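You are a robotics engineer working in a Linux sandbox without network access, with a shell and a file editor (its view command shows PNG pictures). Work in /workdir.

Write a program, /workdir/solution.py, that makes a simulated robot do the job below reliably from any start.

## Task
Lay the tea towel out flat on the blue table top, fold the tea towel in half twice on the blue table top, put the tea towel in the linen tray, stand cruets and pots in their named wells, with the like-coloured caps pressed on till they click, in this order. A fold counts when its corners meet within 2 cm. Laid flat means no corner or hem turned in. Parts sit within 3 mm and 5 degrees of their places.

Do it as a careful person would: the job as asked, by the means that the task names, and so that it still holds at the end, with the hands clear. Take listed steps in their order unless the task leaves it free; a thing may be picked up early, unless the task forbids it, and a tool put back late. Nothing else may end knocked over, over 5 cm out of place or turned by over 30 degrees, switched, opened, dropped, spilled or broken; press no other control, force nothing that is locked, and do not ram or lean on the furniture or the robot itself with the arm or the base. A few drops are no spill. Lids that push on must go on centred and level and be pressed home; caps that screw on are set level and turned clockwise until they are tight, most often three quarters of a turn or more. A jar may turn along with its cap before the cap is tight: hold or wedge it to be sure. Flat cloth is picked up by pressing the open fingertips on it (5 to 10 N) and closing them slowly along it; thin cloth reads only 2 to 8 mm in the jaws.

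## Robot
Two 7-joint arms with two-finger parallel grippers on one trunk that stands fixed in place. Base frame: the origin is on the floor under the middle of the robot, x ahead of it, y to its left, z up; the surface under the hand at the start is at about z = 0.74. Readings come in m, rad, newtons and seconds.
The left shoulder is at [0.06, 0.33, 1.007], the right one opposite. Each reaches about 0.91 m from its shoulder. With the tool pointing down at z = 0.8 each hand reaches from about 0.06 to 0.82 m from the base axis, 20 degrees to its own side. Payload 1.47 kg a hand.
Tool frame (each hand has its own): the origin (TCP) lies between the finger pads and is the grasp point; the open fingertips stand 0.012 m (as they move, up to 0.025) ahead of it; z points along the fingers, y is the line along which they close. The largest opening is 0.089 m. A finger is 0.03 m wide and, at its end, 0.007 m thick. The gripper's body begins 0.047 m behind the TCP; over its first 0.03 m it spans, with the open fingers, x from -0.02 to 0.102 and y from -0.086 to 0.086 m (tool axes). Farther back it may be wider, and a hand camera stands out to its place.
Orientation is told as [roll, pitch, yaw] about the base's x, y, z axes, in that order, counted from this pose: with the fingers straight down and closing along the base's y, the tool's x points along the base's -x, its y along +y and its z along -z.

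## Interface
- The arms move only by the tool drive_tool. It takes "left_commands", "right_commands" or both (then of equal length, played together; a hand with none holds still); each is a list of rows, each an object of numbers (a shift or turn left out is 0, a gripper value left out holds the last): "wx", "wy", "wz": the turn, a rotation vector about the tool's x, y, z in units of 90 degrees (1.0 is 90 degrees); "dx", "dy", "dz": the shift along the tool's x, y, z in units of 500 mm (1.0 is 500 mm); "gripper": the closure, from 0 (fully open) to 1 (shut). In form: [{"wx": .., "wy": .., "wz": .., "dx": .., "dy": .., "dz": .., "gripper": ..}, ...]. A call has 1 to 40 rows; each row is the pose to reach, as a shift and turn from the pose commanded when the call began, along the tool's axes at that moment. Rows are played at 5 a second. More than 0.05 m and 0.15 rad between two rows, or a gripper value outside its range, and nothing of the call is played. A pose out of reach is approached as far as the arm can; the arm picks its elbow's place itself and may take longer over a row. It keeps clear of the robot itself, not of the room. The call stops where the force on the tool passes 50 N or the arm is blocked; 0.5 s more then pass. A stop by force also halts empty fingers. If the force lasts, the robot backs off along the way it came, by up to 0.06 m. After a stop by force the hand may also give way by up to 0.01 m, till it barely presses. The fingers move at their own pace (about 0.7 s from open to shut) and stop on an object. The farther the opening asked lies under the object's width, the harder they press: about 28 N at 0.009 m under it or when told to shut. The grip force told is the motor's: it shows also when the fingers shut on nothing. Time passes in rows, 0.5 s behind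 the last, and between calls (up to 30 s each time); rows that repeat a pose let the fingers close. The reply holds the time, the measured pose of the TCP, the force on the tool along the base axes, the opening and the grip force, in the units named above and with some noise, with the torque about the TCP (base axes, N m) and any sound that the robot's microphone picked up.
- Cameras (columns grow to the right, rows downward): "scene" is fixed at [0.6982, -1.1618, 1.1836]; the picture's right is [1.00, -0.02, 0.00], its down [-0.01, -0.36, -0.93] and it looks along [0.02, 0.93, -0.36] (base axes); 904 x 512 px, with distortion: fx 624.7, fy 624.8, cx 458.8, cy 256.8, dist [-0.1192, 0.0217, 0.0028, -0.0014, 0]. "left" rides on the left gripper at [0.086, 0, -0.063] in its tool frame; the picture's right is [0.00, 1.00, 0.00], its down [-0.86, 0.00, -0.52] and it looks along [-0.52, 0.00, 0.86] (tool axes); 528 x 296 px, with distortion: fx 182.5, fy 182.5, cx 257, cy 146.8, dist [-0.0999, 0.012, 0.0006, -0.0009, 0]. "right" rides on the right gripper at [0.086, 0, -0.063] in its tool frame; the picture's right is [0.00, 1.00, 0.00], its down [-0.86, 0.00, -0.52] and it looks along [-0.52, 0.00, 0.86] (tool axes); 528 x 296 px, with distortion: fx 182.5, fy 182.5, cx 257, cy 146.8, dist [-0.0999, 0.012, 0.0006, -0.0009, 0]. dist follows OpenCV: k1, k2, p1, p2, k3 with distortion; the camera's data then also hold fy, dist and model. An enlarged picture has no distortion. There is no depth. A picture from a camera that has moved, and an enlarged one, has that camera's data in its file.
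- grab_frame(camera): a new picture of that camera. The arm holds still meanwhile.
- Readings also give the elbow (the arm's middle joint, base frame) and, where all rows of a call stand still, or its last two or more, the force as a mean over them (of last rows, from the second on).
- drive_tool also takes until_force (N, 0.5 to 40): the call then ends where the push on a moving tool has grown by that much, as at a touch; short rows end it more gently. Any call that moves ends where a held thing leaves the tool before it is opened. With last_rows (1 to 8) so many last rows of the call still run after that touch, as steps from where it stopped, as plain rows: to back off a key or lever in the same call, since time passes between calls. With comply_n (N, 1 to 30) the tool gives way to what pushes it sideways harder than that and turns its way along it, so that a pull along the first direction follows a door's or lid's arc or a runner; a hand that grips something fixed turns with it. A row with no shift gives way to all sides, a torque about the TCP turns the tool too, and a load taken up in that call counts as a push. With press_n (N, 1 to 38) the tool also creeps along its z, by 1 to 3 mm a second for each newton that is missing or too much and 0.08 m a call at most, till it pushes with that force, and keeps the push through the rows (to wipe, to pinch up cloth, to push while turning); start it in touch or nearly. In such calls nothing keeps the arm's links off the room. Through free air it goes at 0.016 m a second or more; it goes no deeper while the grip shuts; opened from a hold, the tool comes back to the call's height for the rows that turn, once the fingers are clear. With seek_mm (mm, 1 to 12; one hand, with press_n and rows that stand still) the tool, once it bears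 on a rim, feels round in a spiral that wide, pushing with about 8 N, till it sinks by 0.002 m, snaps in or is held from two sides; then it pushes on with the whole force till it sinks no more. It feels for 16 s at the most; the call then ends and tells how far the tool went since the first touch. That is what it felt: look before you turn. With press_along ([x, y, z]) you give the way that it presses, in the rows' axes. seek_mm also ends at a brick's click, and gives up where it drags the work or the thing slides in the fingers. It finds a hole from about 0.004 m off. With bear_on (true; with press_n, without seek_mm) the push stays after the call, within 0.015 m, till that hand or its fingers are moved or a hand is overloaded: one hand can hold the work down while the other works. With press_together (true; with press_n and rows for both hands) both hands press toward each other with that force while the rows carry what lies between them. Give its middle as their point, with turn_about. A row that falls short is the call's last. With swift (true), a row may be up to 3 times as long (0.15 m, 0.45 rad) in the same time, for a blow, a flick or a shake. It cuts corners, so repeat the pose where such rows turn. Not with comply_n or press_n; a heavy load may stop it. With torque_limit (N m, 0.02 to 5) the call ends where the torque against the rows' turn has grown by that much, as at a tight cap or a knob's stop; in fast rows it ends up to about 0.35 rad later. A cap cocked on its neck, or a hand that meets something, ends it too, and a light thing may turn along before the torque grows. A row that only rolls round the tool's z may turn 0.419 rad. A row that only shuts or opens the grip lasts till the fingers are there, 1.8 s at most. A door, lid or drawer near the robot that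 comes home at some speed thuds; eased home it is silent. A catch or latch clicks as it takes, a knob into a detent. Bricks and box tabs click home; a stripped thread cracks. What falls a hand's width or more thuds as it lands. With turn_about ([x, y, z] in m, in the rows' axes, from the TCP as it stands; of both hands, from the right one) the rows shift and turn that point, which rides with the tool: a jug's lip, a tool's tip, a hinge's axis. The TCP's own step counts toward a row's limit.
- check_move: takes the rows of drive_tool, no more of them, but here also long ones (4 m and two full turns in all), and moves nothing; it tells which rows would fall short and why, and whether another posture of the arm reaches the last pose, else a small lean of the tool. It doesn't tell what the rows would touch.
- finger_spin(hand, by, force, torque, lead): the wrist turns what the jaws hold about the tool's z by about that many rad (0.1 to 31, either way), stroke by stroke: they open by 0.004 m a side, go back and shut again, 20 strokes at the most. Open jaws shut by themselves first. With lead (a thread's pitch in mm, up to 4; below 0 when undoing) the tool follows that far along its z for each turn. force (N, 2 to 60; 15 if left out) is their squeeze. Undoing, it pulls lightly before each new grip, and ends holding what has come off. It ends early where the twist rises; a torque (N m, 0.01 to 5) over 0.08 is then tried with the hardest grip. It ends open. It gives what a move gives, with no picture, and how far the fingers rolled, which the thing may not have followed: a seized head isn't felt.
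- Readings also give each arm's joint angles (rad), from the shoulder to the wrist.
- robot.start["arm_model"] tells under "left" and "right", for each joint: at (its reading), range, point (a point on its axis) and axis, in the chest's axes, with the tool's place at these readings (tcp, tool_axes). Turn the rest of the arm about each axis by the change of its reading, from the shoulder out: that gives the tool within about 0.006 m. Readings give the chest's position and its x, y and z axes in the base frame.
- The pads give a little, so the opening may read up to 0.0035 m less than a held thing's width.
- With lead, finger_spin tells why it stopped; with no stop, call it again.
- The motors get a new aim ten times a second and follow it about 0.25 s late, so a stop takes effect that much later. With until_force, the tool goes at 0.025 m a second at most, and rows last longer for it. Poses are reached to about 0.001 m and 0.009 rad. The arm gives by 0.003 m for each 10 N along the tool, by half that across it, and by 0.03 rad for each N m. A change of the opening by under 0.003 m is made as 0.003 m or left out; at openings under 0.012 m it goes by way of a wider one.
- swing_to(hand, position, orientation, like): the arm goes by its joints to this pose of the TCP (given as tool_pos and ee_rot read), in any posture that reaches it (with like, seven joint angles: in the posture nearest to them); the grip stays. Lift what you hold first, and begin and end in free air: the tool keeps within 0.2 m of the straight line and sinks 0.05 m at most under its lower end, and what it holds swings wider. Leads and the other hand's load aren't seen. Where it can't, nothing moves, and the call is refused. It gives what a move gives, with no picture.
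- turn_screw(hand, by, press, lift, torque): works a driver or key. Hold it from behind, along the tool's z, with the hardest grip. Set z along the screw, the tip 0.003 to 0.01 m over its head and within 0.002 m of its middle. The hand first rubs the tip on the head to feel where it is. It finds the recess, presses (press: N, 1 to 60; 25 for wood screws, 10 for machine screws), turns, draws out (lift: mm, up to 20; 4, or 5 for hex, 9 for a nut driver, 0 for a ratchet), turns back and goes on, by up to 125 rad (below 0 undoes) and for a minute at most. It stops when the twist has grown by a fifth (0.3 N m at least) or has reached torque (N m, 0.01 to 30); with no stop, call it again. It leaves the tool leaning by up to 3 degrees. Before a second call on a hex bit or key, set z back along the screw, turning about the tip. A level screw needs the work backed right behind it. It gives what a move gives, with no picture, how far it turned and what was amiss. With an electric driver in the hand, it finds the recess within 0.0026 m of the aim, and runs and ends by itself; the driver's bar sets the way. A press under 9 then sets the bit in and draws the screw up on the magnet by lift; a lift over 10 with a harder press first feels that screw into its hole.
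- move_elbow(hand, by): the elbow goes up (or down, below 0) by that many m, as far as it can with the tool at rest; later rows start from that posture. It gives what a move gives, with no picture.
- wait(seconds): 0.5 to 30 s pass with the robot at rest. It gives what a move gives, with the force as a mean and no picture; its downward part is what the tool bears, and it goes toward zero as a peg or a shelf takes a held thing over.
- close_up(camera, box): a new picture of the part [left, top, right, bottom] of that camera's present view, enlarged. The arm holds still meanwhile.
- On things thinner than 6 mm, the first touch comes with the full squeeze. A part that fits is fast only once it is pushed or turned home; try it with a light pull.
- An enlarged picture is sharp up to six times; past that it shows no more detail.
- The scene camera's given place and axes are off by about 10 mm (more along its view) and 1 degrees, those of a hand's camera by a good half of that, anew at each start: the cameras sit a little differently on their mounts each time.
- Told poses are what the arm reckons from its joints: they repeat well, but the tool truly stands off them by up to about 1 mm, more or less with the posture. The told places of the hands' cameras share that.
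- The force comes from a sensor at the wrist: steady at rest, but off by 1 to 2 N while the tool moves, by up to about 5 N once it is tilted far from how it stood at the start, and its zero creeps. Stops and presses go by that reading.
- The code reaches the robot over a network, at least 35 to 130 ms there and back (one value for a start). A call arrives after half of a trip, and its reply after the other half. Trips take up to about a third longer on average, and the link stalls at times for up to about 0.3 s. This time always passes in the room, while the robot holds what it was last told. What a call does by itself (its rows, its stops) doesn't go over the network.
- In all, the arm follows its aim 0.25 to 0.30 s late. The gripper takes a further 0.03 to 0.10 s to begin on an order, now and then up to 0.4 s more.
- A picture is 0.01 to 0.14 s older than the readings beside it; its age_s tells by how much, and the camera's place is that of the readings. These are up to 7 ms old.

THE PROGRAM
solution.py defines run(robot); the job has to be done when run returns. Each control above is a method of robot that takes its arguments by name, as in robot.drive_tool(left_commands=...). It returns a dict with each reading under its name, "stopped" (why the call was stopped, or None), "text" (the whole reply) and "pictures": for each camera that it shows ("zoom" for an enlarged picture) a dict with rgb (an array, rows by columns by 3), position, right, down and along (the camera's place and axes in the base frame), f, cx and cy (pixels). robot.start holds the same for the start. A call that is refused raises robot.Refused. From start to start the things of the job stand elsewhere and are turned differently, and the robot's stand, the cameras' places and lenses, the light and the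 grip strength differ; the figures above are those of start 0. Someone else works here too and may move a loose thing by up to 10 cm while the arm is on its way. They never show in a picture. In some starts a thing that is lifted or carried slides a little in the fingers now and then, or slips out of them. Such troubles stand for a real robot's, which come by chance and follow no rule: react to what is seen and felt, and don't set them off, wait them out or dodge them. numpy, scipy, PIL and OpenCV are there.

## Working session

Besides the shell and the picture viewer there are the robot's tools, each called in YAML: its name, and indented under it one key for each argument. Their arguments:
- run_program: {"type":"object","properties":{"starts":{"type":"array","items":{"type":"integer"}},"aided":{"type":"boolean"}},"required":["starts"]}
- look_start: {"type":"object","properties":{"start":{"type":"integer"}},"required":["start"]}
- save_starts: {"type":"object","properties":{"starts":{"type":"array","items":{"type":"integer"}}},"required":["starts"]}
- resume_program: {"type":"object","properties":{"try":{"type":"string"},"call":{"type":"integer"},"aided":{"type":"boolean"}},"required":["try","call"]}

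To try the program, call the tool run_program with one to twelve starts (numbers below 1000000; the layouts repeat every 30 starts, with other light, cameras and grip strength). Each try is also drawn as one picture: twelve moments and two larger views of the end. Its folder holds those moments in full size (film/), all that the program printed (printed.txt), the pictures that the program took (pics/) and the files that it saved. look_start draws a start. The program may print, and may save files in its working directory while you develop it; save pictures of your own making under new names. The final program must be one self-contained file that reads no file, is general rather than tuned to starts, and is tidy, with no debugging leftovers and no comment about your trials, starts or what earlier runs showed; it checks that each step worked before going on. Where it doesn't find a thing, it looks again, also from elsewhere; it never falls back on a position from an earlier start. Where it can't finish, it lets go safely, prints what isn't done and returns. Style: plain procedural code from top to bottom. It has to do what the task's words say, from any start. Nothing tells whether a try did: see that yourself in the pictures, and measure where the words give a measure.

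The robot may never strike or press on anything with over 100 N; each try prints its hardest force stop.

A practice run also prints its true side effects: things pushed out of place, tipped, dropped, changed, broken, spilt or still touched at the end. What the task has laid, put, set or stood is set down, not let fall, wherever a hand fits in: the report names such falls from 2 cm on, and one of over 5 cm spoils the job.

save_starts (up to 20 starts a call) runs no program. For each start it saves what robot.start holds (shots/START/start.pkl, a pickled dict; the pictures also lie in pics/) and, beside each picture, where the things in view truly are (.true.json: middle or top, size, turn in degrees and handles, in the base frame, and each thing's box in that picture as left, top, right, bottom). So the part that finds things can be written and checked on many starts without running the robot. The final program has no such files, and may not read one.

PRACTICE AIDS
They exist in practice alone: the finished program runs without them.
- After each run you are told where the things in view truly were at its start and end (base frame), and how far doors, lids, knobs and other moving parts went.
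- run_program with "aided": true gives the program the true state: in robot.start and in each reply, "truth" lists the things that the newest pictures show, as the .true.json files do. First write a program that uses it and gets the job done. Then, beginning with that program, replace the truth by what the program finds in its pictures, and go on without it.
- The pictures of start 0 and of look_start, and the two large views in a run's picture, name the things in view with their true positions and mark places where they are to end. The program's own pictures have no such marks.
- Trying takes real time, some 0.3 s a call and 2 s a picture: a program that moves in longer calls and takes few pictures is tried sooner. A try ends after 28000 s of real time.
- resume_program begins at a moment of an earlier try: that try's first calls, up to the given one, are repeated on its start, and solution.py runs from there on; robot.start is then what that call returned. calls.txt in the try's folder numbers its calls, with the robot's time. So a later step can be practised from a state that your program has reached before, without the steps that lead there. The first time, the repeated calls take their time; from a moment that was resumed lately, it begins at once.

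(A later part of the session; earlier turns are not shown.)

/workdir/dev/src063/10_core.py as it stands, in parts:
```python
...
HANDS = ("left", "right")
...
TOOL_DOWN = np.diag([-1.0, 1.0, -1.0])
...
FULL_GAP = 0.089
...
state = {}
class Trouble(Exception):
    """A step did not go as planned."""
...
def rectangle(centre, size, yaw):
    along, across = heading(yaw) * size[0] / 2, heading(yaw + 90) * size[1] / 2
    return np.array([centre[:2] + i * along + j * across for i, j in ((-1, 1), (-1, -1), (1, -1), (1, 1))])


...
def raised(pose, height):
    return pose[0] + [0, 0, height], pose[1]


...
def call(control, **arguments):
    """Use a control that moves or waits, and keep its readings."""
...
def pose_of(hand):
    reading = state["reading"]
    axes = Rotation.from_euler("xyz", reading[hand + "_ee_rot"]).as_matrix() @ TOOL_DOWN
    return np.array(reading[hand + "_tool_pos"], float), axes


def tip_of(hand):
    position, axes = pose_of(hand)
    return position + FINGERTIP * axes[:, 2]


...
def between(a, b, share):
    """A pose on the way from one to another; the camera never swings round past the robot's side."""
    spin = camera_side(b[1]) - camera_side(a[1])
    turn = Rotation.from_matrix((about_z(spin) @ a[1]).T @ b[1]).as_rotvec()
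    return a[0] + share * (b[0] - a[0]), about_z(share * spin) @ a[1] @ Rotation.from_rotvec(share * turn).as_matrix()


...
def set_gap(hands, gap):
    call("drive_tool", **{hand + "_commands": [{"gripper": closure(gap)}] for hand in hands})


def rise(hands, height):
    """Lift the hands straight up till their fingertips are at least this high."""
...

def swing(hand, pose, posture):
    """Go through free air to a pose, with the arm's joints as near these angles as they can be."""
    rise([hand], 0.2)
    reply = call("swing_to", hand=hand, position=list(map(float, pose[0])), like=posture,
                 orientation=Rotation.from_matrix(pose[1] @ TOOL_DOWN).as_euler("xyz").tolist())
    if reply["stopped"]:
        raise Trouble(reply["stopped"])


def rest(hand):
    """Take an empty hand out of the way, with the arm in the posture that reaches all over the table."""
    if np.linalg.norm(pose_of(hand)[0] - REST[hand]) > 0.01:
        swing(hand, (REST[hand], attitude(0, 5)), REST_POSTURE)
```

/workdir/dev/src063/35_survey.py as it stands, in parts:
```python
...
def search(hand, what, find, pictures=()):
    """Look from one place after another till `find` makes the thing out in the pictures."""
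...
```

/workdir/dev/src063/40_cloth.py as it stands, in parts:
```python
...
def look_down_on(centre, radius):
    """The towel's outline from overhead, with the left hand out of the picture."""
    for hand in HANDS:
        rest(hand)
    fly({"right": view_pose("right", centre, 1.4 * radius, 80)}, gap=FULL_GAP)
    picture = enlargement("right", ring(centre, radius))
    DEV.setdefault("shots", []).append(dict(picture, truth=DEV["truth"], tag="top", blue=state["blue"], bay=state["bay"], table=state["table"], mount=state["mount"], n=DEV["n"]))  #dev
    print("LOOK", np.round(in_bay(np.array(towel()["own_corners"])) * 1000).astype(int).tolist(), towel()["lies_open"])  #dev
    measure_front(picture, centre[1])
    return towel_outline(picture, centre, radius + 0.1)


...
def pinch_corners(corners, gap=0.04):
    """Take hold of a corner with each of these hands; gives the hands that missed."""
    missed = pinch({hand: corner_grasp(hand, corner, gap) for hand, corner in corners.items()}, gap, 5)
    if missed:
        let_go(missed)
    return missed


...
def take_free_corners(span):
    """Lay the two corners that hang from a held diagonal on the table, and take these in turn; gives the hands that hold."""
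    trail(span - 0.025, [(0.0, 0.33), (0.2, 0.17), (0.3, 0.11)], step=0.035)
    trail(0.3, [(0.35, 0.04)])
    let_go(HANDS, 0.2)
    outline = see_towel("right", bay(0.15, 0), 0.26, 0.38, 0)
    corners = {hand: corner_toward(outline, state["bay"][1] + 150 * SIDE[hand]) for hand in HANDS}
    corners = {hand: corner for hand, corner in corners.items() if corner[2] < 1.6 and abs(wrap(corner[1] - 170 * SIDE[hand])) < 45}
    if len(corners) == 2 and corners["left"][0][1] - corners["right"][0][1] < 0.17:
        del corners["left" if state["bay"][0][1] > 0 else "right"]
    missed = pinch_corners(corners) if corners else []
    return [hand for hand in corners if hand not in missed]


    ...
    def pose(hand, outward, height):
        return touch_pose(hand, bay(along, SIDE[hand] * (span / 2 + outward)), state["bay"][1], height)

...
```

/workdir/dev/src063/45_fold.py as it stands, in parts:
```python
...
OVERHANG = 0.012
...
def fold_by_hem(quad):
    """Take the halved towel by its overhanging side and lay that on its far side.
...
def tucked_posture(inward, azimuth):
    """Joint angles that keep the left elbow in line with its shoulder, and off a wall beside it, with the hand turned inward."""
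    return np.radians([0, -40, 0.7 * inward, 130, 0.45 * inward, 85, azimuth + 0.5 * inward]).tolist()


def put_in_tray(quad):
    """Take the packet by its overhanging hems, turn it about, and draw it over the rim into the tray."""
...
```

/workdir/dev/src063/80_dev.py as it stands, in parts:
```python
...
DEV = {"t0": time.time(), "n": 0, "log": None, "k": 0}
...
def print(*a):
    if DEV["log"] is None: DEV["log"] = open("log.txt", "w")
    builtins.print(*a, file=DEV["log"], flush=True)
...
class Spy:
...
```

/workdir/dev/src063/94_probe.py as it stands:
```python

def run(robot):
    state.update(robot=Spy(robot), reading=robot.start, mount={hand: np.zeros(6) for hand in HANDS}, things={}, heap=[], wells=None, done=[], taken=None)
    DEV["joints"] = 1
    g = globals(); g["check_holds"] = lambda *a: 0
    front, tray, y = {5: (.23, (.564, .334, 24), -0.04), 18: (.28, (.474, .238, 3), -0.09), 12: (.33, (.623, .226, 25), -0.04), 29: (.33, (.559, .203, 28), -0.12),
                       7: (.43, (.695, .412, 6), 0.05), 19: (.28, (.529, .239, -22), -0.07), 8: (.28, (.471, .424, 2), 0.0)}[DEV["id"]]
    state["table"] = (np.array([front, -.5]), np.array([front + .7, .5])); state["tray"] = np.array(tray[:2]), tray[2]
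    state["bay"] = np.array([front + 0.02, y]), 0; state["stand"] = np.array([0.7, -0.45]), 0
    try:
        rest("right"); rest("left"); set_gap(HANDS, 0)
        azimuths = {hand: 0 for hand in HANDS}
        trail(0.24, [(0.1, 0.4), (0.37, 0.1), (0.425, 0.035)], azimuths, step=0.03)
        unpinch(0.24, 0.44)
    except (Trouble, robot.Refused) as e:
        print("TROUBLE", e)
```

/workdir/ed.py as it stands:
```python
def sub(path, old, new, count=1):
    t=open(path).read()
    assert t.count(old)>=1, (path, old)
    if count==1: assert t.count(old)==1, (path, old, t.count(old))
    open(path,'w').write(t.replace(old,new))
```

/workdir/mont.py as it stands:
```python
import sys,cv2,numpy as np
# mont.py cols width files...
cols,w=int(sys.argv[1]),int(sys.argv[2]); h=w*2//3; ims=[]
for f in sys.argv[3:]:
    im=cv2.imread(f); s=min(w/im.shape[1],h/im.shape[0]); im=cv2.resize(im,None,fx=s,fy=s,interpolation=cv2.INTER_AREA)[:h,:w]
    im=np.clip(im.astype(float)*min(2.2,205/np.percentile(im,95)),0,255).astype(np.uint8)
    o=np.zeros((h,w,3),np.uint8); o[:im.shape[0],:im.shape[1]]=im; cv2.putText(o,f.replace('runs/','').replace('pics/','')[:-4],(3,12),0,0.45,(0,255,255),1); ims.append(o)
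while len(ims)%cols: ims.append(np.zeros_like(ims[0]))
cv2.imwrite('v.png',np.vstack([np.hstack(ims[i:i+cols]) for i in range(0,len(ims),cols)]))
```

```bash
cd /workdir && cat > t/f2c.py <<'EOF'
import sys,re
run=sys.argv[1]
for s in sys.argv[2].split(','):
    print('==',s); on=False
    for l in open(f'runs/{run}_start{s}/log.txt'):
        if l.startswith('STAGE fold2'): on=True
        if l.startswith('STAGE items') or l.startswith('Beginning'): on=False
        if not on: continue
        if re.match(r'(GRIP|OVERHANG|AIM|FAR|FIT|STAGE)',l): print(l.strip()[:120])
        m=re.match(r'(\d+) (\S+) .*? C(\[\[.*\]\])',l)
        if m and re.search(sys.argv[3],m.group(2)): print(m.group(1),m.group(2)[:22],m.group(3))
        if l.startswith('LOOK'): print(l.strip().replace(', ',','))
EOF
python3 t/f2c.py 063 66,65,61,67 'scoop|lead|open_ahead|drag'
```

```text
== 66
STAGE fold2
173 fly<drag [[12,-162,5],[11,155,4],[11,154,1],[12,-163,1]]
174 drag<give_quarter_turn [[12,-162,5],[11,155,4],[11,154,1],[12,-163,1]]
175 drag<give_quarter_turn [[316,-166,5],[0,-177,4],[0,-176,1],[317,-167,1]]
176 rise<drag [[314,-168,5],[0,-177,4],[0,-177,1],[316,-168,1]]
LOOK [[314,-168],[0,-177],[0,-177],[316,-168]] 0.5
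183 fly<drag [[314,-168,5],[0,-177,4],[0,-177,1],[316,-168,1]]
184 drag<pull_over_edge [[314,-168,5],[0,-177,4],[0,-177,1],[316,-168,1]]
185 drag<pull_over_edge [[279,-175,5],[-37,-176,4],[-37,-175,0],[280,-175,1]]
186 rise<drag [[279,-175,5],[-38,-176,3],[-38,-176,0],[280,-175,1]]
LOOK [[279,-175],[-38,-176],[-38,-176],[280,-175]] 0.51
OVERHANG [np.float64(6.7), np.float64(8.3)] {'left': np.float64(0.3165022134780884), 'right': np.float64(0.3180022239685
193 swing<scoop [[279,-175,5],[-38,-176,3],[-38,-176,0],[280,-175,1]]
194 swing<scoop [[279,-175,5],[-38,-176,3],[-38,-176,0],[280,-175,1]]
195 scoop<fold_by_hem [[279,-175,5],[-38,-176,3],[-38,-176,0],[280,-175,1]]
196 scoop<fold_by_hem [[279,-175,5],[-24,-176,30],[-27,-175,27],[280,-175,1]]
197 set_gap<scoop [[279,-175,5],[-24,-175,30],[-27,-174,27],[280,-175,1]]
GRIP [0.0025, 0.0029]
199 lead<fold_by_hem [[279,-175,5],[111,-173,143],[106,-172,141],[280,-175,1]]
FAR left [-2.   2.5]
FAR right [2.5 2.5]
AIM 1.099430298384732 0.117138416
202 lead<fold_by_hem [[279,-175,5],[264,-166,32],[250,-168,31],[280,-175,1]]
204 open_ahead<fold_by_hem [[278,-175,3],[288,-169,3],[260,-173,6],[280,-175,1]]
205 rise<open_ahead [[278,-175,3],[288,-169,3],[260,-173,6],[280,-175,1]]
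LOOK [[278,-175],[288,-169],[260,-173],[280,-175]] 0.26
FIT [161. 239.] [158. 165. 239. 248.] [5. 1. 6. 2.] [-4.  5.]
STAGE tray
210 fly<drag [[278,-175,3],[288,-169,3],[260,-173,6],[280,-175,1]]
211 drag<give_quarter_turn [[278,-175,3],[288,-169,3],[268,-171,15],[280,-175,1]]
212 drag<give_quarter_turn [[-7,-125,3],[-1,-135,3],[-1,-115,16],[-6,-127,1]]
213 rise<drag [[-7,-125,3],[-2,-135,3],[-4,-117,8],[-7,-127,1]]
LOOK [[-7,-125],[-2,-135],[-4,-117],[-7,-127]] 0.26
223 fly<drag [[-7,-125,3],[-2,-135,3],[-4,-117,8],[-7,-127,1]]
224 drag<pull_over_edge [[-7,-125,3],[-2,-135,3],[-4,-117,8],[-7,-127,1]]
225 drag<pull_over_edge [[-43,-126,2],[-38,-136,3],[-39,-122,14],[-43,-128,0]]
226 rise<drag [[-44,-126,2],[-38,-136,3],[-40,-122,8],[-43,-128,0]]
LOOK [[-44,-126],[-38,-136],[-40,-122],[-43,-128]] 0.26
OVERHANG [np.float64(9.7)] {'left': np.float64(0.24000167846679693)} {'left': np.float32(-0.008365153)} 0.28024999999999
232 swing<scoop [[-44,-126,2],[-38,-136,3],[-40,-122,8],[-43,-128,0]]
233 scoop<put_in_tray [[-44,-126,2],[-38,-136,3],[-40,-122,8],[-43,-128,0]]
234 scoop<put_in_tray [[-28,-124,35],[-27,-133,34],[-23,-124,37],[-29,-125,32]]
235 set_gap<scoop [[-28,-124,35],[-27,-133,34],[-23,-124,37],[-29,-125,33]]
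GRIP [0.0047]
242 open_ahead<put_in_tray [[331,421,8],[328,429,8],[325,420,12],[331,424,6]]
243 rise<open_ahead [[331,421,8],[328,429,8],[325,420,12],[331,424,6]]
FIT [158. 238.] [160. 163. 243. 244.] [4. 1. 3. 4.] [-4.  3.]
== 65
STAGE fold2
182 fly<drag [[15,-167,1],[12,152,1],[10,151,2],[14,-164,3]]
183 drag<give_quarter_turn [[15,-167,1],[12,152,1],[10,151,2],[14,-164,3]]
184 drag<give_quarter_turn [[267,-59,1],[-50,-74,1],[-49,-75,2],[265,-59,3]]
185 rise<drag [[267,-60,1],[-50,-73,1],[-49,-74,2],[265,-60,3]]
LOOK [[267,-60],[-50,-73],[-49,-74],[265,-60]] 0.51
192 fly<drag [[267,-60,1],[-50,-73,1],[-49,-74,2],[265,-60,3]]
193 drag<pull_over_edge [[267,-60,1],[-50,-73,1],[-49,-74,2],[265,-60,3]]
194 drag<pull_over_edge [[227,-72,1],[-91,-70,1],[-89,-72,5],[224,-73,3]]
195 rise<drag [[227,-72,1],[-92,-70,1],[-90,-72,2],[224,-73,3]]
LOOK [[227,-72],[-92,-70],[-90,-72],[224,-73]] 0.5
OVERHANG [np.float64(12.8), np.float64(9.7)] {'left': np.float64(0.3210022449493408), 'right': np.float64(0.316502213478
202 swing<scoop [[227,-72,1],[-92,-70,1],[-90,-72,2],[224,-73,3]]
203 swing<scoop [[227,-72,1],[-92,-70,1],[-90,-72,2],[224,-73,3]]
204 scoop<fold_by_hem [[227,-72,1],[-92,-70,1],[-90,-72,2],[224,-73,3]]
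205 scoop<fold_by_hem [[223,-75,1],[-76,-68,31],[-77,-69,37],[220,-75,3]]
206 set_gap<scoop [[223,-75,1],[-76,-68,31],[-77,-69,37],[220,-75,3]]
GRIP [0.0024, 0.0029]
208 lead<fold_by_hem [[223,-75,1],[58,-68,144],[62,-69,150],[221,-75,3]]
FAR left [-0.5 -3.5]
FAR right [-3.5  1. ]
AIM -0.7415764075353621 0.122773245
211 lead<fold_by_hem [[223,-75,1],[201,-66,33],[202,-67,39],[220,-76,3]]
213 open_ahead<fold_by_hem [[223,-75,1],[205,-72,7],[228,-70,12],[220,-76,2]]
214 rise<open_ahead [[223,-75,1],[205,-72,7],[228,-70,12],[220,-76,2]]
LOOK [[223,-75],[205,-72],[228,-70],[220,-76]] 0.27
FIT [160. 242.] [159. 166. 244. 248.] [3. 1. 3. 1.] [-3.  5.]
STAGE tray
219 fly<drag [[223,-75,1],[205,-72,7],[228,-70,12],[220,-76,2]]
220 drag<give_quarter_turn [[223,-75,1],[206,-70,13],[228,-69,12],[220,-76,3]]
221 drag<give_quarter_turn [[-56,-21,1],[-50,-3,17],[-50,-26,12],[-57,-19,3]]
222 rise<drag [[-57,-21,1],[-53,-7,6],[-51,-26,10],[-57,-19,2]]
LOOK [[-57,-21],[-53,-7],[-51,-26],[-57,-19]] 0.26
232 fly<drag [[-57,-21,1],[-53,-7,6],[-51,-26,10],[-57,-19,2]]
233 drag<pull_over_edge [[-57,-21,1],[-53,-8,6],[-51,-26,10],[-57,-19,2]]
234 drag<pull_over_edge [[-92,-23,1],[-88,-10,7],[-87,-28,11],[-93,-21,2]]
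235 rise<drag [[-92,-23,1],[-89,-11,6],[-87,-28,10],[-93,-20,2]]
LOOK [[-92,-23],[-89,-11],[-87,-28],[-93,-20]] 0.26
OVERHANG [np.float64(11.2)] {'left': np.float64(0.24150168895721436)} {'left': np.float32(-0.012308705)} 0.2307499999999
241 swing<scoop [[-92,-23,1],[-89,-11,6],[-87,-28,10],[-93,-20,2]]
242 scoop<put_in_tray [[-92,-23,1],[-89,-11,6],[-87,-28,10],[-93,-20,2]]
243 scoop<put_in_tray [[-80,-20,32],[-75,-13,36],[-75,-26,34],[-79,-17,34]]
244 set_gap<scoop [[-80,-20,32],[-75,-13,36],[-76,-26,34],[-79,-17,34]]
GRIP [0.0043]
== 61
STAGE fold2
126 fly<drag [[15,-169,10],[7,147,3],[9,145,1],[14,-170,1]]
127 drag<give_quarter_turn [[15,-169,10],[7,147,3],[9,145,1],[14,-170,1]]
128 drag<give_quarter_turn [[321,-196,9],[5,-211,3],[7,-209,1],[323,-196,1]]
129 rise<drag [[320,-196,10],[5,-211,3],[7,-209,1],[322,-196,1]]
LOOK [[320,-196],[5,-211],[7,-209],[322,-196]] 0.51
136 fly<drag [[320,-196,10],[5,-211,3],[7,-209,1],[322,-196,1]]
137 drag<pull_over_edge [[320,-196,10],[5,-211,3],[7,-209,1],[322,-196,1]]
138 drag<pull_over_edge [[282,-202,9],[-33,-209,4],[-31,-208,1],[284,-202,1]]
139 rise<drag [[281,-202,10],[-35,-209,3],[-33,-208,1],[284,-203,1]]
LOOK [[281,-202],[-35,-209],[-33,-208],[284,-203]] 0.5
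OVERHANG [np.float64(11.2), np.float64(11.3)] {'left': np.float64(0.3165022134780884), 'right': np.float64(0.31800222396
146 swing<scoop [[281,-202,10],[-35,-209,3],[-33,-208,1],[284,-203,1]]
147 swing<scoop [[281,-202,10],[-35,-209,3],[-33,-208,1],[284,-203,1]]
148 scoop<fold_by_hem [[281,-202,10],[-35,-209,3],[-33,-208,1],[284,-203,1]]
149 scoop<fold_by_hem [[281,-202,10],[-20,-207,31],[-22,-205,28],[284,-203,1]]
150 set_gap<scoop [[281,-202,10],[-20,-207,31],[-22,-205,28],[284,-203,1]]
GRIP [0.0024, 0.0024]
152 lead<fold_by_hem [[281,-202,10],[118,-205,143],[112,-203,141],[284,-203,1]]
FAR left [-0.5 -0.5]
FAR right [-0.5 -0.5]
AIM 0.5672701006112248 0.1181273
155 lead<fold_by_hem [[281,-203,8],[263,-198,33],[256,-198,30],[284,-203,1]]
157 open_ahead<fold_by_hem [[281,-203,7],[290,-200,7],[270,-203,8],[284,-203,1]]
158 rise<open_ahead [[281,-203,7],[290,-200,7],[270,-203,8],[284,-203,1]]
LOOK [[281,-203],[290,-200],[270,-203],[284,-203]] 0.26
FIT [160. 237.] [159. 164. 238. 245.] [4. 1. 3. 3.] [-4.  3.]
STAGE tray
163 fly<drag [[281,-203,7],[290,-200,7],[270,-203,8],[284,-203,1]]
164 drag<give_quarter_turn [[281,-203,7],[290,-200,8],[273,-202,9],[284,-203,1]]
165 drag<give_quarter_turn [[-4,-155,7],[-2,-164,8],[-2,-147,12],[-3,-158,1]]
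166 rise<drag [[-4,-156,6],[-2,-165,7],[-3,-150,9],[-4,-159,1]]
LOOK [[-4,-156],[-2,-165],[-3,-150],[-4,-159]] 0.26
176 fly<drag [[-4,-156,6],[-2,-165,7],[-3,-150,9],[-4,-159,1]]
177 drag<pull_over_edge [[-4,-156,7],[-2,-165,7],[-3,-150,9],[-4,-159,1]]
178 drag<pull_over_edge [[-37,-156,6],[-35,-165,7],[-35,-150,9],[-36,-159,1]]
179 rise<drag [[-37,-156,6],[-35,-165,7],[-36,-150,8],[-37,-159,0]]
LOOK [[-37,-156],[-35,-165],[-36,-150],[-37,-159]] 0.26
OVERHANG [np.float64(8.3)] {'left': np.float64(0.2385016679763794)} {'left': np.float32(-0.0077806367)} 0.38074999999999
185 swing<scoop [[-37,-156,6],[-35,-165,7],[-36,-150,8],[-37,-159,0]]
186 scoop<put_in_tray [[-37,-156,6],[-35,-165,7],[-36,-150,9],[-37,-159,0]]
187 scoop<put_in_tray [[-23,-154,31],[-22,-163,32],[-21,-153,35],[-31,-155,23]]
188 set_gap<scoop [[-23,-154,31],[-22,-163,33],[-21,-153,35],[-31,-155,23]]
GRIP [0.0053]
195 open_ahead<put_in_tray [[403,428,12],[400,436,13],[400,423,14],[404,432,6]]
196 rise<open_ahead [[403,428,12],[400,436,13],[400,423,14],[404,432,6]]
FIT [160. 239.] [162. 164. 243. 245.] [4. 1. 2. 3.] [-3.  4.]
== 67
STAGE fold2
293 fly<drag [[14,162,3],[12,-151,7],[15,-160,4],[14,154,1]]
294 drag<give_quarter_turn [[14,162,3],[12,-151,7],[15,-160,4],[14,155,1]]
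295 drag<give_quarter_turn [[4,-120,2],[314,-112,7],[321,-111,3],[11,-119,1]]
296 rise<drag [[4,-119,2],[315,-113,7],[322,-112,4],[11,-119,1]]
LOOK [[4,-119],[315,-113],[322,-112],[11,-119]] 0.5
303 fly<drag [[4,-119,2],[315,-113,7],[322,-112,4],[11,-119,1]]
304 drag<pull_over_edge [[4,-119,2],[315,-113,7],[322,-112,4],[11,-119,1]]
305 drag<pull_over_edge [[-33,-120,4],[279,-117,7],[286,-116,4],[-26,-119,1]]
306 rise<drag [[-35,-120,2],[277,-117,7],[285,-116,4],[-28,-119,1]]
LOOK [[-35,-120],[277,-117],[285,-116],[-28,-119]] 0.51
OVERHANG [np.float64(9.7), np.float64(9.7)] {'left': np.float64(0.3210022449493408), 'right': np.float64(0.3225022554397
313 swing<scoop [[-35,-120,2],[277,-117,7],[285,-116,4],[-28,-119,1]]
314 swing<scoop [[-35,-120,2],[277,-117,7],[285,-116,4],[-28,-119,1]]
315 scoop<fold_by_hem [[-35,-120,2],[277,-117,7],[285,-116,4],[-28,-119,1]]
316 scoop<fold_by_hem [[-24,-116,33],[277,-117,7],[285,-116,4],[-21,-117,23]]
317 set_gap<scoop [[-24,-116,33],[277,-117,7],[285,-116,4],[-21,-117,24]]
GRIP [0.0029, 0.0029]
319 lead<fold_by_hem [[111,-114,147],[277,-117,7],[285,-116,4],[110,-114,137]]
FAR left [ 1.  -3.5]
FAR right [-2.  1.]
AIM -0.06597646102737542 0.122043006
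322 lead<fold_by_hem [[256,-109,37],[277,-118,6],[284,-116,5],[255,-110,27]]
324 open_ahead<fold_by_hem [[292,-113,8],[277,-118,5],[284,-116,5],[278,-113,10]]
325 rise<open_ahead [[292,-113,8],[277,-118,5],[284,-116,5],[278,-113,10]]
LOOK [[292,-113],[277,-118],[284,-116],[278,-113]] 0.27
FIT [162. 240.] [162. 165. 243. 249.] [2. 3. 4. 2.] [-4.  6.]
STAGE tray
330 fly<drag [[292,-113,8],[277,-118,5],[284,-116,5],[278,-113,10]]
331 drag<give_quarter_turn [[292,-113,7],[277,-118,5],[285,-116,5],[278,-113,11]]
332 drag<give_quarter_turn [[2,-76,5],[-2,-61,4],[0,-69,4],[3,-62,10]]
333 rise<drag [[2,-76,7],[-2,-61,4],[0,-69,4],[2,-61,10]]
LOOK [[2,-76],[-2,-61],[0,-69],[2,-61]] 0.26
343 fly<drag [[2,-76,7],[-2,-61,4],[0,-69,4],[2,-61,10]]
344 drag<pull_over_edge [[2,-76,7],[-2,-61,4],[0,-69,4],[2,-61,10]]
345 drag<pull_over_edge [[-34,-77,8],[-38,-61,4],[-36,-70,3],[-34,-62,10]]
346 rise<drag [[-35,-76,7],[-39,-61,3],[-37,-69,3],[-35,-61,9]]
LOOK [[-35,-76],[-39,-61],[-37,-69],[-35,-61]] 0.26
OVERHANG [np.float64(11.3)] {'left': np.float64(0.2385016679763794)} {'left': np.float32(-0.009604427)} 0.43049999999999
352 swing<scoop [[-35,-76,7],[-39,-61,3],[-37,-69,3],[-35,-61,9]]
353 scoop<put_in_tray [[-35,-76,7],[-39,-61,3],[-37,-69,3],[-35,-61,9]]
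354 scoop<put_in_tray [[-21,-74,33],[-20,-59,35],[-23,-67,30],[-12,-58,39]]
355 set_gap<scoop [[-21,-74,34],[-20,-59,35],[-23,-67,31],[-12,-57,39]]
GRIP [0.0051]
362 open_ahead<put_in_tray [[346,503,13],[352,488,12],[349,502,10],[348,486,17]]
363 rise<open_ahead [[346,503,13],[352,488,12],[349,502,10],[348,486,17]]
FIT [159. 239.] [161. 162. 245. 245.] [1. 1. 5. 3.] [-4.  4.]
```

```bash
cd /workdir && cat zs.py t/os.py; ls runs/063_start66/pics | tail -60 | tr '\n' ' '
```

```text
# zs.py run starts regex offset cols width : the close-ups taken right after log lines that match
import sys,re,glob,subprocess,os
run,starts,rx=sys.argv[1],sys.argv[2].split(','),sys.argv[3]; offs=[int(x) for x in sys.argv[4].split(',')]; files=[]
for s in starts:
    d=f'runs/{run}_start{s}'; n=0; hits=[]
    for l in open(d+'/log.txt'):
        m=re.match(r'(\d+) ',l)
        if m: n=int(m.group(1))
        if re.search(rx,l): hits.append(n)
    pics=sorted(glob.glob(d+'/pics/*_zoom.png')); nums=[int(l.split()[0]) for l in open(d+'/calls.txt') if 'close_up' in l]
    for n in hits[:int(os.environ.get('N',1))] if 'LAST' not in os.environ else hits[-1:]:
        i=next((k for k,x in enumerate(nums) if x>n),len(nums))
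        files+=[pics[min(i+o,len(pics)-1)] for o in offs]
subprocess.run(['python3','mont.py',sys.argv[5],sys.argv[6]]+files)
# os.py run starts regex which(-1 last o-picture before the match) cols width
import sys,re,glob,subprocess,os,cv2
run,starts,rx=sys.argv[1],sys.argv[2].split(','),sys.argv[3]; offs=[int(x) for x in sys.argv[4].split(',')]; files=[]
for s in starts:
    d=f'runs/{run}_start{s}'; n=0; hits=[]
    for l in open(d+'/log.txt'):
        m=re.match(r'(\d+) ',l)
        if m: n=int(m.group(1))
        if re.search(rx,l): hits.append(n)
    pics=sorted(glob.glob(d+'/o[0-9]*.png'),key=lambda p:int(p.split('/o')[-1][:-4])); nums=[int(p.split('/o')[-1][:-4]) for p in pics]
    for n in hits[:int(os.environ.get('N',9))]:
        i=next((k for k,x in enumerate(nums) if x>n+1),len(nums))
        for o in offs:
            p=pics[max(0,min(i+o,len(pics)-1))]; im=cv2.imread(p); cv2.putText(im,f'{s}:{p.split("/o")[-1][:-4]}',(5,25),0,0.9,(255,255,255),2)
            q=f'/tmp/os{len(files)}.png'; cv2.imwrite(q,im); files.append(q)
subprocess.run(['python3','mont.py',sys.argv[5],sys.argv[6]]+files)
288_zoom.json 288_zoom.png 291_zoom.json 291_zoom.png 293_zoom.json 293_zoom.png 295_zoom.json 295_zoom.png 297_zoom.json 297_zoom.png 313_zoom.json 313_zoom.png 315_zoom.json 315_zoom.png 317_zoom.json 317_zoom.png 323_zoom.json 323_zoom.png 328_zoom.json 328_zoom.png 335_zoom.json 335_zoom.png 340_zoom.json 340_zoom.png 341_right.json 341_right.png 343_zoom.json 343_zoom.png 357_zoom.json 357_zoom.png 373_zoom.json 373_zoom.png 375_zoom.json 375_zoom.png 377_zoom.json 377_zoom.png 392_zoom.json 392_zoom.png 394_zoom.json 394_zoom.png 396_zoom.json 396_zoom.png 409_zoom.json 409_zoom.png 412_zoom.json 412_zoom.png 414_zoom.json 414_zoom.png 425_zoom.json 425_zoom.png 427_zoom.json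 427_zoom.png 429_zoom.json 429_zoom.png 443_zoom.json 443_zoom.png 445_zoom.json 445_zoom.png 447_zoom.json 447_zoom.png 
```

```bash
cd /workdir && sed -n 255,280p runs/063_start65/log.txt | cut -c1-250; for s in 78 63; do echo == $s; awk '/^Beginning/{on=1} on' runs/063_start$s/log.txt | grep -E "^(span|LOW|Beginning|STAGE)|set_gap<(pinch|take_low)" | sed 's/F\[[^]]*\]//g' | cut -c1-200; done
```

```text
250 set_gap<let_go t507/2246 L[640,-50,806] F[0,0,0] g49.7/0 C[[375,-42,7],[383,-31,2],[380,-45,1],[379,-39,6]] o0.17
251 rise<let_go t508/2249 L[639,-48,900] F[0,0,0] g49.7/0 C[[375,-42,7],[383,-31,2],[380,-45,1],[379,-39,6]] o0.17
252 rise<swing t510/2251 L[637,-47,965] F[0,0,0] g49.7/0 C[[375,-42,7],[383,-31,2],[380,-45,1],[379,-39,6]] o0.17
253 swing<rest t512/2256 L[420,300,1120] F[0,0,-1] g49.7/0 C[[375,-42,7],[383,-31,2],[380,-45,1],[379,-39,6]] o0.17
254 fly<see_towel t515/2261 R[457,-83,1104] F[-1,0,0] g88.8/0 C[[375,-42,7],[383,-31,2],[380,-45,1],[379,-39,6]] o0.17
STAGE flatten
256 swing<rest t517/2267 R[369,-521,1120] F[-1,0,0] g88.8/0 C[[375,-42,7],[383,-31,2],[380,-45,1],[379,-39,6]] o0.17
257 fly<see_towel t520/2271 L[549,-3,994] F[0,0,0] g49.7/0 C[[375,-42,7],[383,-31,2],[380,-45,1],[379,-39,6]] o0.17
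CORNER [0.533 0.036] 136 110 6.4 2.3 2.46
CORNER [0.529 0.032] 136 113 6.3 1.5 2.85
CORNER [ 0.497 -0.108] -144 82 6.1 5.8 1.37
CORNER [0.653 0.063] 58 90 3.6 1.0 0.81
259 fly<pinch t525/2282 L[564,19,814] F[0,0,0] g49.7/0 C[[375,-42,7],[383,-31,2],[380,-45,1],[379,-39,6]] o0.17
260 pinch<pinch_corners t526/2297 L[565,19,770] F[0,0,3] g49.7/1 C[[373,-44,7],[384,-34,2],[380,-48,1],[379,-42,6]] o0.18
261 pinch<pinch_corners t530/2358 L[566,19,777] F[1,0,6] g10.8/23 C[[362,-36,7],[373,-27,2],[369,-39,2],[368,-33,6]] o0.16
TORQUE [([-0.1, -0.07, 0.0], array([2.5, 0.1, 8.6]))]
262 squeeze<pinch t532/2377 L[565,19,778] F[1,0,3] g10.1/21 C[[360,-35,7],[371,-27,2],[367,-38,2],[366,-32,7]] o0.16
263 set_gap<pinch t532/2386 L[565,19,778] F[1,0,3] g10.1/21 C[[360,-35,7],[371,-27,2],[367,-38,2],[366,-32,7]] o0.16
264 take_lowest_corner<take_opposite_corners t539/2470 L[500,101,1528] F[0,0,0] g8.4/28 R[450,-280,1175] F[0,0,0] g88.8/0 C[[229,48,720],[231,54,689],[217,49,701],[230,45,709]] o0.10
265 look<find_lowest_corner t541/2496 R[641,-52,1180] F[-1,-1,-1] g88.8/0 C[[229,49,720],[228,59,687],[216,53,701],[230,46,709]] o0.10
267 look<find_lowest_corner t544/2510 R[457,-82,1181] F[-1,-1,0] g88.8/0 C[[227,50,719],[226,59,687],[214,53,700],[228,48,708]] o0.09
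269 find_lowest_corner<take_lowest_corner t546/2534 L[515,93,1264] F[0,0,-1] g7.9/27 C[[222,49,410],[212,59,382],[206,49,396],[221,46,400]] o0.10
270 look<find_lowest_corner t548/2545 R[448,-80,1076] F[-1,-1,0] g88.8/0 C[[222,49,411],[211,61,382],[205,50,396],[221,47,401]] o0.10
272 look<find_lowest_corner t549/2555 R[548,-89,1077] F[-1,-1,-1] g88.8/0 C[[222,50,410],[212,61,382],[205,51,396],[221,47,401]] o0.10
274 look<find_lowest_corner t551/2568 R[645,-50,1077] F[-1,-1,-1] g88.8/0 C[[223,49,411],[212,60,382],[207,50,396],[223,46,401]] o0.10
Beginning the towel again: the towel does not hang free.
== 78
Beginning the towel again: the left hand did not get where it was sent.
Beginning the towel again: the left hand did not get where it was sent.
STAGE flatten
250 set_gap<pinch t482/2134 R[526,-246,774]  g6.9/12 C[[227,-121,1],[293,-104,7],[243,-81,5],[217,-119,17]] o0.29
LOW [ 0.043  0.104 -0.039] true [-0.009 -0.046 -0.429]
265 set_gap<take_lowest_corner t514/2425 L[554,-31,1069]  g2.6/6 C[[220,37,529],[196,12,371],[194,4,351],[207,35,583]] o0.09
span 0.2835589374518943 [0.0026, 0.005]
LOW [-0.003  0.001  0.007] true [-0.011  0.005 -0.495]
284 set_gap<take_lowest_corner t543/2632 R[505,96,1048]  g2.6/28 C[[194,235,284],[236,183,428],[213,224,421],[195,247,287]] o0.10
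span 0.3363277054327678 [0.0026, 0.0026]
LOW [-0.032  0.049 -0.089] true [-0.01   0.009 -0.395]
303 set_gap<take_lowest_corner t580/2813 L[478,-32,1052]  g2.6/12 C[[199,22,603],[213,56,387],[205,53,385],[205,28,594]] o0.09
span 0.36991098333642436 [0.0026, 0.0026]
LOW [-0.007  0.012 -0.008] true [-0.007 -0.05  -0.508]
322 set_gap<take_lowest_corner t614/3013 R[506,52,1020]  g1.7/28 C[[144,174,288],[201,252,468],[185,269,462],[195,181,270]] o0.09
span 0.3893332695573553 [0.0023, 0.0017]
LOW [-0.006  0.009  0.01 ] true [-0.076  0.033 -0.518]
340 set_gap<take_lowest_corner t647/3142 L[439,-49,1028]  g2.0/28 C[[213,4,361],[128,76,261],[134,57,532],[183,27,792]] o0.11
span 0.5563007638941504 [0.002, 0.0017]
353 set_gap<pinch t684/3266 L[543,1,767]  g2.3/28 R[498,-262,767]  g2.3/28 C[[213,153,1],[348,176,16],[166,-133,1],[367,-94,7]] o0.34
span 0.5125610454716454 [0.0023, 0.0023]
366 set_gap<pinch t712/3376 R[528,-13,766]  g2.3/28 C[[86,266,101],[238,133,4],[111,-192,1],[244,-94,1]] o0.50
span 0.2257344546460794 [0.0023, 0.0023]
STAGE fold1
385 set_gap<pinch t760/3517 L[549,-31,766]  g2.3/28 R[550,-276,766]  g2.3/27 C[[455,142,1],[457,-169,8],[19,-170,1],[21,145,7]] o0.92
STAGE fold2
Beginning the towel again: the left hand did not get where it was sent.
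== 63
Beginning the towel again: the corners of the first fold do not meet.
STAGE flatten
195 set_gap<pinch t368/1341 L[453,129,768]  g3.6/28 C[[-2,-145,3],[32,167,1],[31,142,2],[28,-169,4]] o0.50
LOW [ 0.014 -0.099 -0.059] true [-0.02   0.025 -0.437]
210 set_gap<take_lowest_corner t400/1602 R[514,16,1040]  g3.2/5 C[[125,108,354],[115,124,581],[111,103,589],[91,145,346]] o0.10
span 0.3641116137782134 [0.0032, 0.0032]
LOW [-0.003 -0.003  0.009] true [-0.007 -0.009 -0.497]
229 set_gap<take_lowest_corner t436/1885 L[510,-102,1048]  g2.0/28 C[[144,-60,414],[103,-89,285],[101,-130,300],[132,-67,445]] o0.10
span 0.3828730651188849 [0.002, 0.0032]
LOW [-0.012 -0.03   0.035] true [-0.014  0.04  -0.511]
247 set_gap<take_lowest_corner t470/2190 R[494,100,1060]  g2.0/28 C[[134,68,564],[104,136,779],[136,138,363],[86,176,272]] o0.12
span 0.5300694952765188 [0.002, 0.002]
260 set_gap<pinch t509/2465 L[590,105,767]  g2.4/28 R[694,-183,766]  g1.6/0 C[[163,137,1],[330,160,53],[252,-172,5],[325,-224,1]] o0.38
Beginning the towel again: the right hand has lost the towel.
```

```bash
cd /workdir && ls runs/063_start65/pics/*right.png | tail -6; python3 mont.py 3 520 $(ls runs/063_start65/pics/*right.png | tail -5) runs/063_start65/o$(ls runs/063_start65/ | grep -oP '^o\K\d+' | tail -1).png
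```

```text
runs/063_start65/pics/009_right.png
runs/063_start65/pics/309_right.png
runs/063_start65/pics/312_right.png
runs/063_start65/pics/315_right.png
runs/063_start65/pics/317_right.png
runs/063_start65/pics/319_right.png
```

View /workdir/v.png

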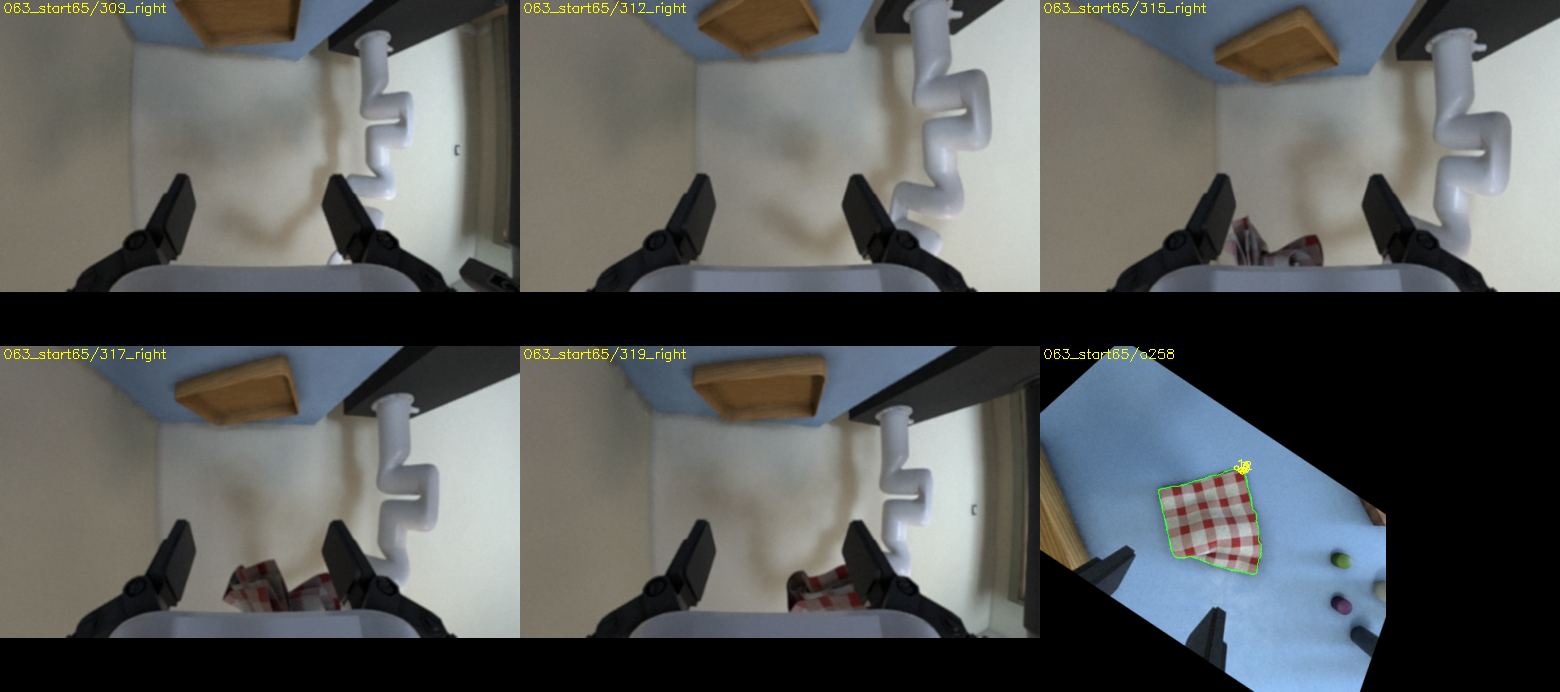

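```bash
cd /workdir && python3 - <<'EOF'
from ed import sub
sub("src/10_core.py", '''def swing(hand, pose, posture):
    """Go through free air to a pose, with the arm's joints as near these angles as they can be."""
    rise([hand], 0.2)
    reply = call("swing_to", hand=hand, position=list(map(float, pose[0])), like=posture,
                 orientation=Rotation.from_matrix(pose[1] @ TOOL_DOWN).as_euler("xyz").tolist())
    if reply["stopped"]:
        raise Trouble(reply["stopped"])
''', '''def swing(hand, pose, posture, splits=2):
    """Go through free air to a pose, with the arm's joints as near these angles as they can be; by stages if need be."""
    rise([hand], 0.2)
    try:
        reply = call("swing_to", hand=hand, position=list(map(float, pose[0])), like=list(map(float, posture)),
                     orientation=Rotation.from_matrix(pose[1] @ TOOL_DOWN).as_euler("xyz").tolist())
    except Trouble:
        if not splits:
            raise
        print("SPLIT")  #dev
        halfway = np.add(state["reading"][hand + "_joint angles"], posture) / 2
        swing(hand, raised(between(pose_of(hand), pose, 0.5), 0.03), halfway, splits - 1)
        return swing(hand, pose, posture, splits - 1)
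    if reply["stopped"]:
        raise Trouble(reply["stopped"])
''')
sub("src/45_fold.py", "azimuth + 0.5 * inward]).tolist()", "azimuth + 0.5 * inward])")
sub("src/40_cloth.py", '''    missed = pinch_corners(corners) if corners else []
''', '''    if list(corners) == ["left"]:
        rest("right")
    missed = pinch_corners(corners) if corners else []
''')
sub("src/40_cloth.py", '''    for hand in HANDS:
        if hand not in holders:
            set_gap([hand], FULL_GAP)
            rest(hand)
    if holders:
        apart = 0.11 * (len(holders) - 1)
''', '''    for hand in sorted(HANDS, key=lambda hand: -tip_of(hand)[2]):
        if hand not in holders:
            set_gap([hand], FULL_GAP)
            rest(hand)
    if holders:
        apart = min(0.11, np.linalg.norm(tip_of(holders[0]) - tip_of(holders[-1])) / 2)
''')
open("src/94_probe.py","w").write('''

def run(robot):
    state.update(robot=Spy(robot), reading=robot.start, mount={hand: np.zeros(6) for hand in HANDS}, things={}, heap=[], wells=None, done=[], taken=None)
    DEV["joints"] = 1
    g = globals(); g["check_holds"] = lambda *a: 0; g["peek"] = lambda *a: 0; g["find_tray"] = lambda *a: None; g["snapshot"] = lambda *a: None
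    g["far_corner"] = lambda hand, expected: expected
    front, tray, ys = {5: (.231, (.566, .336, 23.7), (0, -0.03, 0.03)), 18: (.281, (.474, .238, 3), (-0.012, -0.037, -0.06, -0.09, 0.04)), 12: (.331, (.623, .226, 25), (-0.037, -0.06, -0.09, -0.12))}[DEV["id"]]
    state["table"] = (np.array([front, -.5]), np.array([front + .7, .5])); state["tray"] = np.array(tray[:2]), tray[2]
    for y in ys:
        print("CASE", y)
        try:
            rest("right"); rest("left")
            fold_by_hem(rectangle(np.array([front + 0.147, y]), (0.317, 0.238), 0))
        except (Trouble, robot.Refused) as e:
            print("TROUBLE", e)
    if DEV["id"] == 5:
        for y in (0.003, -0.01, 0.015):
            print("CASE tray", y)
            try:
                rest("right"); rest("left")
                put_in_tray(rectangle(np.array([front + 0.1, y]), (0.238, 0.158), -2))
            except (Trouble, robot.Refused) as e:
                print("TROUBLE", e)
''')
EOF
python3 build.py 10 20 30 35 40 45 50 80 94
```

```text
2011 lines
```

run_program:
  starts: [5,18,12]
  aided: true

```text
start 5: the program ran to its end; ended at 170 s after 56 calls; force stops 0; side effects: none; picture: runs/064_start5/film.png
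truly, at the start (base frame, m): tea towel middle [0.383, -0.003, 0.76], its own corners [[0.509, 0.019, 0.742], [0.419, 0.047, 0.741], [0.277, -0.126, 0.745], [0.336, -0.026, 0.758]], 20% lying open; blue table top top [0.58, 0.05, 0.74], turned 90.0 degrees; linen tray top [0.564, 0.334, 0.745], turned -156.0 degrees; wooden cruet stand middle [0.679, -0.36, 0.752], turned 118.0 degrees; oil cruet middle [0.326, -0.401, 0.791], turned 71.0 degrees; vinegar cruet middle [0.297, -0.152, 0.791], turned 153.0 degrees; salt pot middle [0.468, -0.351, 0.77], turned -114.0 degrees; pepper pot middle [0.517, -0.095, 0.77], turned -41.0 degrees; green cruet cap middle [0.491, -0.227, 0.75], turned 52.0 degrees; purple cruet cap middle [0.343, -0.222, 0.75], turned 53.0 degrees; linen tray middle [0.564, 0.334, 0.765], turned -156.0 degrees
truly, at the end (base frame, m): tea towel middle [0.391, -0.004, 0.759], its own corners [[0.509, 0.024, 0.741], [0.419, 0.047, 0.741], [0.303, -0.129, 0.747], [0.364, -0.034, 0.759]], 20% lying open; blue table top top [0.58, 0.05, 0.74], turned 90.0 degrees; linen tray top [0.564, 0.334, 0.745], turned -156.0 degrees; wooden cruet stand middle [0.679, -0.36, 0.752], turned 118.0 degrees; oil cruet middle [0.326, -0.401, 0.791], turned 71.0 degrees; vinegar cruet middle [0.297, -0.152, 0.791], turned 153.0 degrees; salt pot middle [0.468, -0.351, 0.77], turned -114.0 degrees; pepper pot middle [0.545, -0.11, 0.77], turned -73.0 degrees; green cruet cap middle [0.491, -0.227, 0.75], turned 52.0 degrees; purple cruet cap middle [0.343, -0.222, 0.75], turned 53.0 degrees; linen tray middle [0.564, 0.334, 0.765], turned -156.0 degrees; red thumb nut middle [0.37, -0.59, 0.748], turned 90.0 degrees; red thumb nut middle [0.46, -0.59, 0.748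], turned 90.0 degrees; silver trough middle [0.35, -0.653, 0.748], turned -90.0 degrees; silver trough middle [0.35, -0.719, 0.748], turned -90.0 degrees; silver trough middle [0.53, -0.653, 0.748], turned -90.0 degrees

start 18: the program ran to its end; ended at 139 s after 48 calls; force stops 1, the hardest at 76 N; side effects: linen tray is still touched; picture: runs/064_start18/film.png
truly, at the start (base frame, m): tea towel middle [0.498, -0.032, 0.761], its own corners [[0.629, 0.0, 0.741], [0.53, 0.008, 0.741], [0.385, -0.137, 0.741], [0.459, 0.01, 0.77]], 21% lying open; blue table top top [0.63, -0.05, 0.74], turned 90.0 degrees; linen tray top [0.474, 0.238, 0.745], turned -177.0 degrees; wooden cruet stand middle [0.65, -0.475, 0.752], turned 109.0 degrees; oil cruet middle [0.384, -0.455, 0.791], turned -162.0 degrees; vinegar cruet middle [0.516, -0.239, 0.791], turned 43.0 degrees; salt pot middle [0.337, -0.562, 0.77], turned 152.0 degrees; pepper pot middle [0.408, -0.354, 0.77], turned -80.0 degrees; green cruet cap middle [0.346, -0.201, 0.75], turned -87.0 degrees; purple cruet cap middle [0.432, -0.216, 0.75], turned 47.0 degrees; linen tray middle [0.474, 0.238, 0.765], turned -177.0 degrees; red thumb nut middle [0.51, -0.69, 0.748], turned 90.0 degrees; red thumb nut middle [0.42, -0.69, 0.748], turned 90.0 degrees
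truly, at the end (base frame, m): tea towel middle [0.533, -0.032, 0.754], its own corners [[0.672, -0.013, 0.741], [0.606, 0.019, 0.741], [0.39, -0.14, 0.741], [0.456, 0.014, 0.763]], 30% lying open; blue table top top [0.63, -0.05, 0.74], turned 90.0 degrees; linen tray top [0.475, 0.238, 0.745], turned -177.0 degrees; wooden cruet stand middle [0.65, -0.475, 0.752], turned 109.0 degrees; oil cruet middle [0.384, -0.455, 0.791], turned -162.0 degrees; vinegar cruet middle [0.516, -0.239, 0.791], turned 43.0 degrees; salt pot middle [0.337, -0.562, 0.77], turned 152.0 degrees; pepper pot middle [0.408, -0.354, 0.77], turned -80.0 degrees; green cruet cap middle [0.346, -0.201, 0.75], turned -87.0 degrees; purple cruet cap middle [0.432, -0.216, 0.75], turned 47.0 degrees; linen tray middle [0.475, 0.238, 0.765], turned -177.0 degrees

start 12: the program ran to its end; ended at 127 s after 44 calls; force stops 0; side effects: none; picture: runs/064_start12/film.png
truly, at the start (base frame, m): tea towel middle [0.556, -0.058, 0.759], its own corners [[0.676, -0.079, 0.741], [0.598, -0.031, 0.741], [0.411, -0.123, 0.741], [0.451, -0.112, 0.741]], 19% lying open; blue table top top [0.68, -0.05, 0.74], turned 90.0 degrees; linen tray top [0.623, 0.226, 0.745], turned -155.0 degrees; wooden cruet stand middle [0.82, -0.466, 0.752], turned -88.0 degrees; oil cruet middle [0.548, -0.543, 0.791], turned 26.0 degrees; vinegar cruet middle [0.568, -0.238, 0.791], turned 173.0 degrees; salt pot middle [0.417, -0.557, 0.77], turned -13.0 degrees; pepper pot middle [0.376, -0.345, 0.77], turned -36.0 degrees; green cruet cap middle [0.637, -0.319, 0.75], turned 86.0 degrees; purple cruet cap middle [0.435, -0.344, 0.75], turned 64.0 degrees; linen tray middle [0.623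, 0.226, 0.765], turned -155.0 degrees
truly, at the end (base frame, m): tea towel middle [0.573, -0.059, 0.754], its own corners [[0.694, -0.087, 0.741], [0.633, -0.028, 0.741], [0.413, -0.125, 0.741], [0.448, -0.117, 0.742]], 22% lying open; blue table top top [0.68, -0.05, 0.74], turned 90.0 degrees; linen tray top [0.623, 0.226, 0.745], turned -155.0 degrees; wooden cruet stand middle [0.82, -0.466, 0.752], turned -88.0 degrees; oil cruet middle [0.548, -0.543, 0.791], turned 26.0 degrees; vinegar cruet middle [0.568, -0.238, 0.791], turned 173.0 degrees; salt pot middle [0.417, -0.557, 0.77], turned -13.0 degrees; pepper pot middle [0.376, -0.345, 0.77], turned -36.0 degrees; green cruet cap middle [0.637, -0.319, 0.75], turned 86.0 degrees; purple cruet cap middle [0.435, -0.344, 0.75], turned 64.0 degrees; linen tray middle [0.623, 0.226, 0.765], turned -155.0 degrees
```

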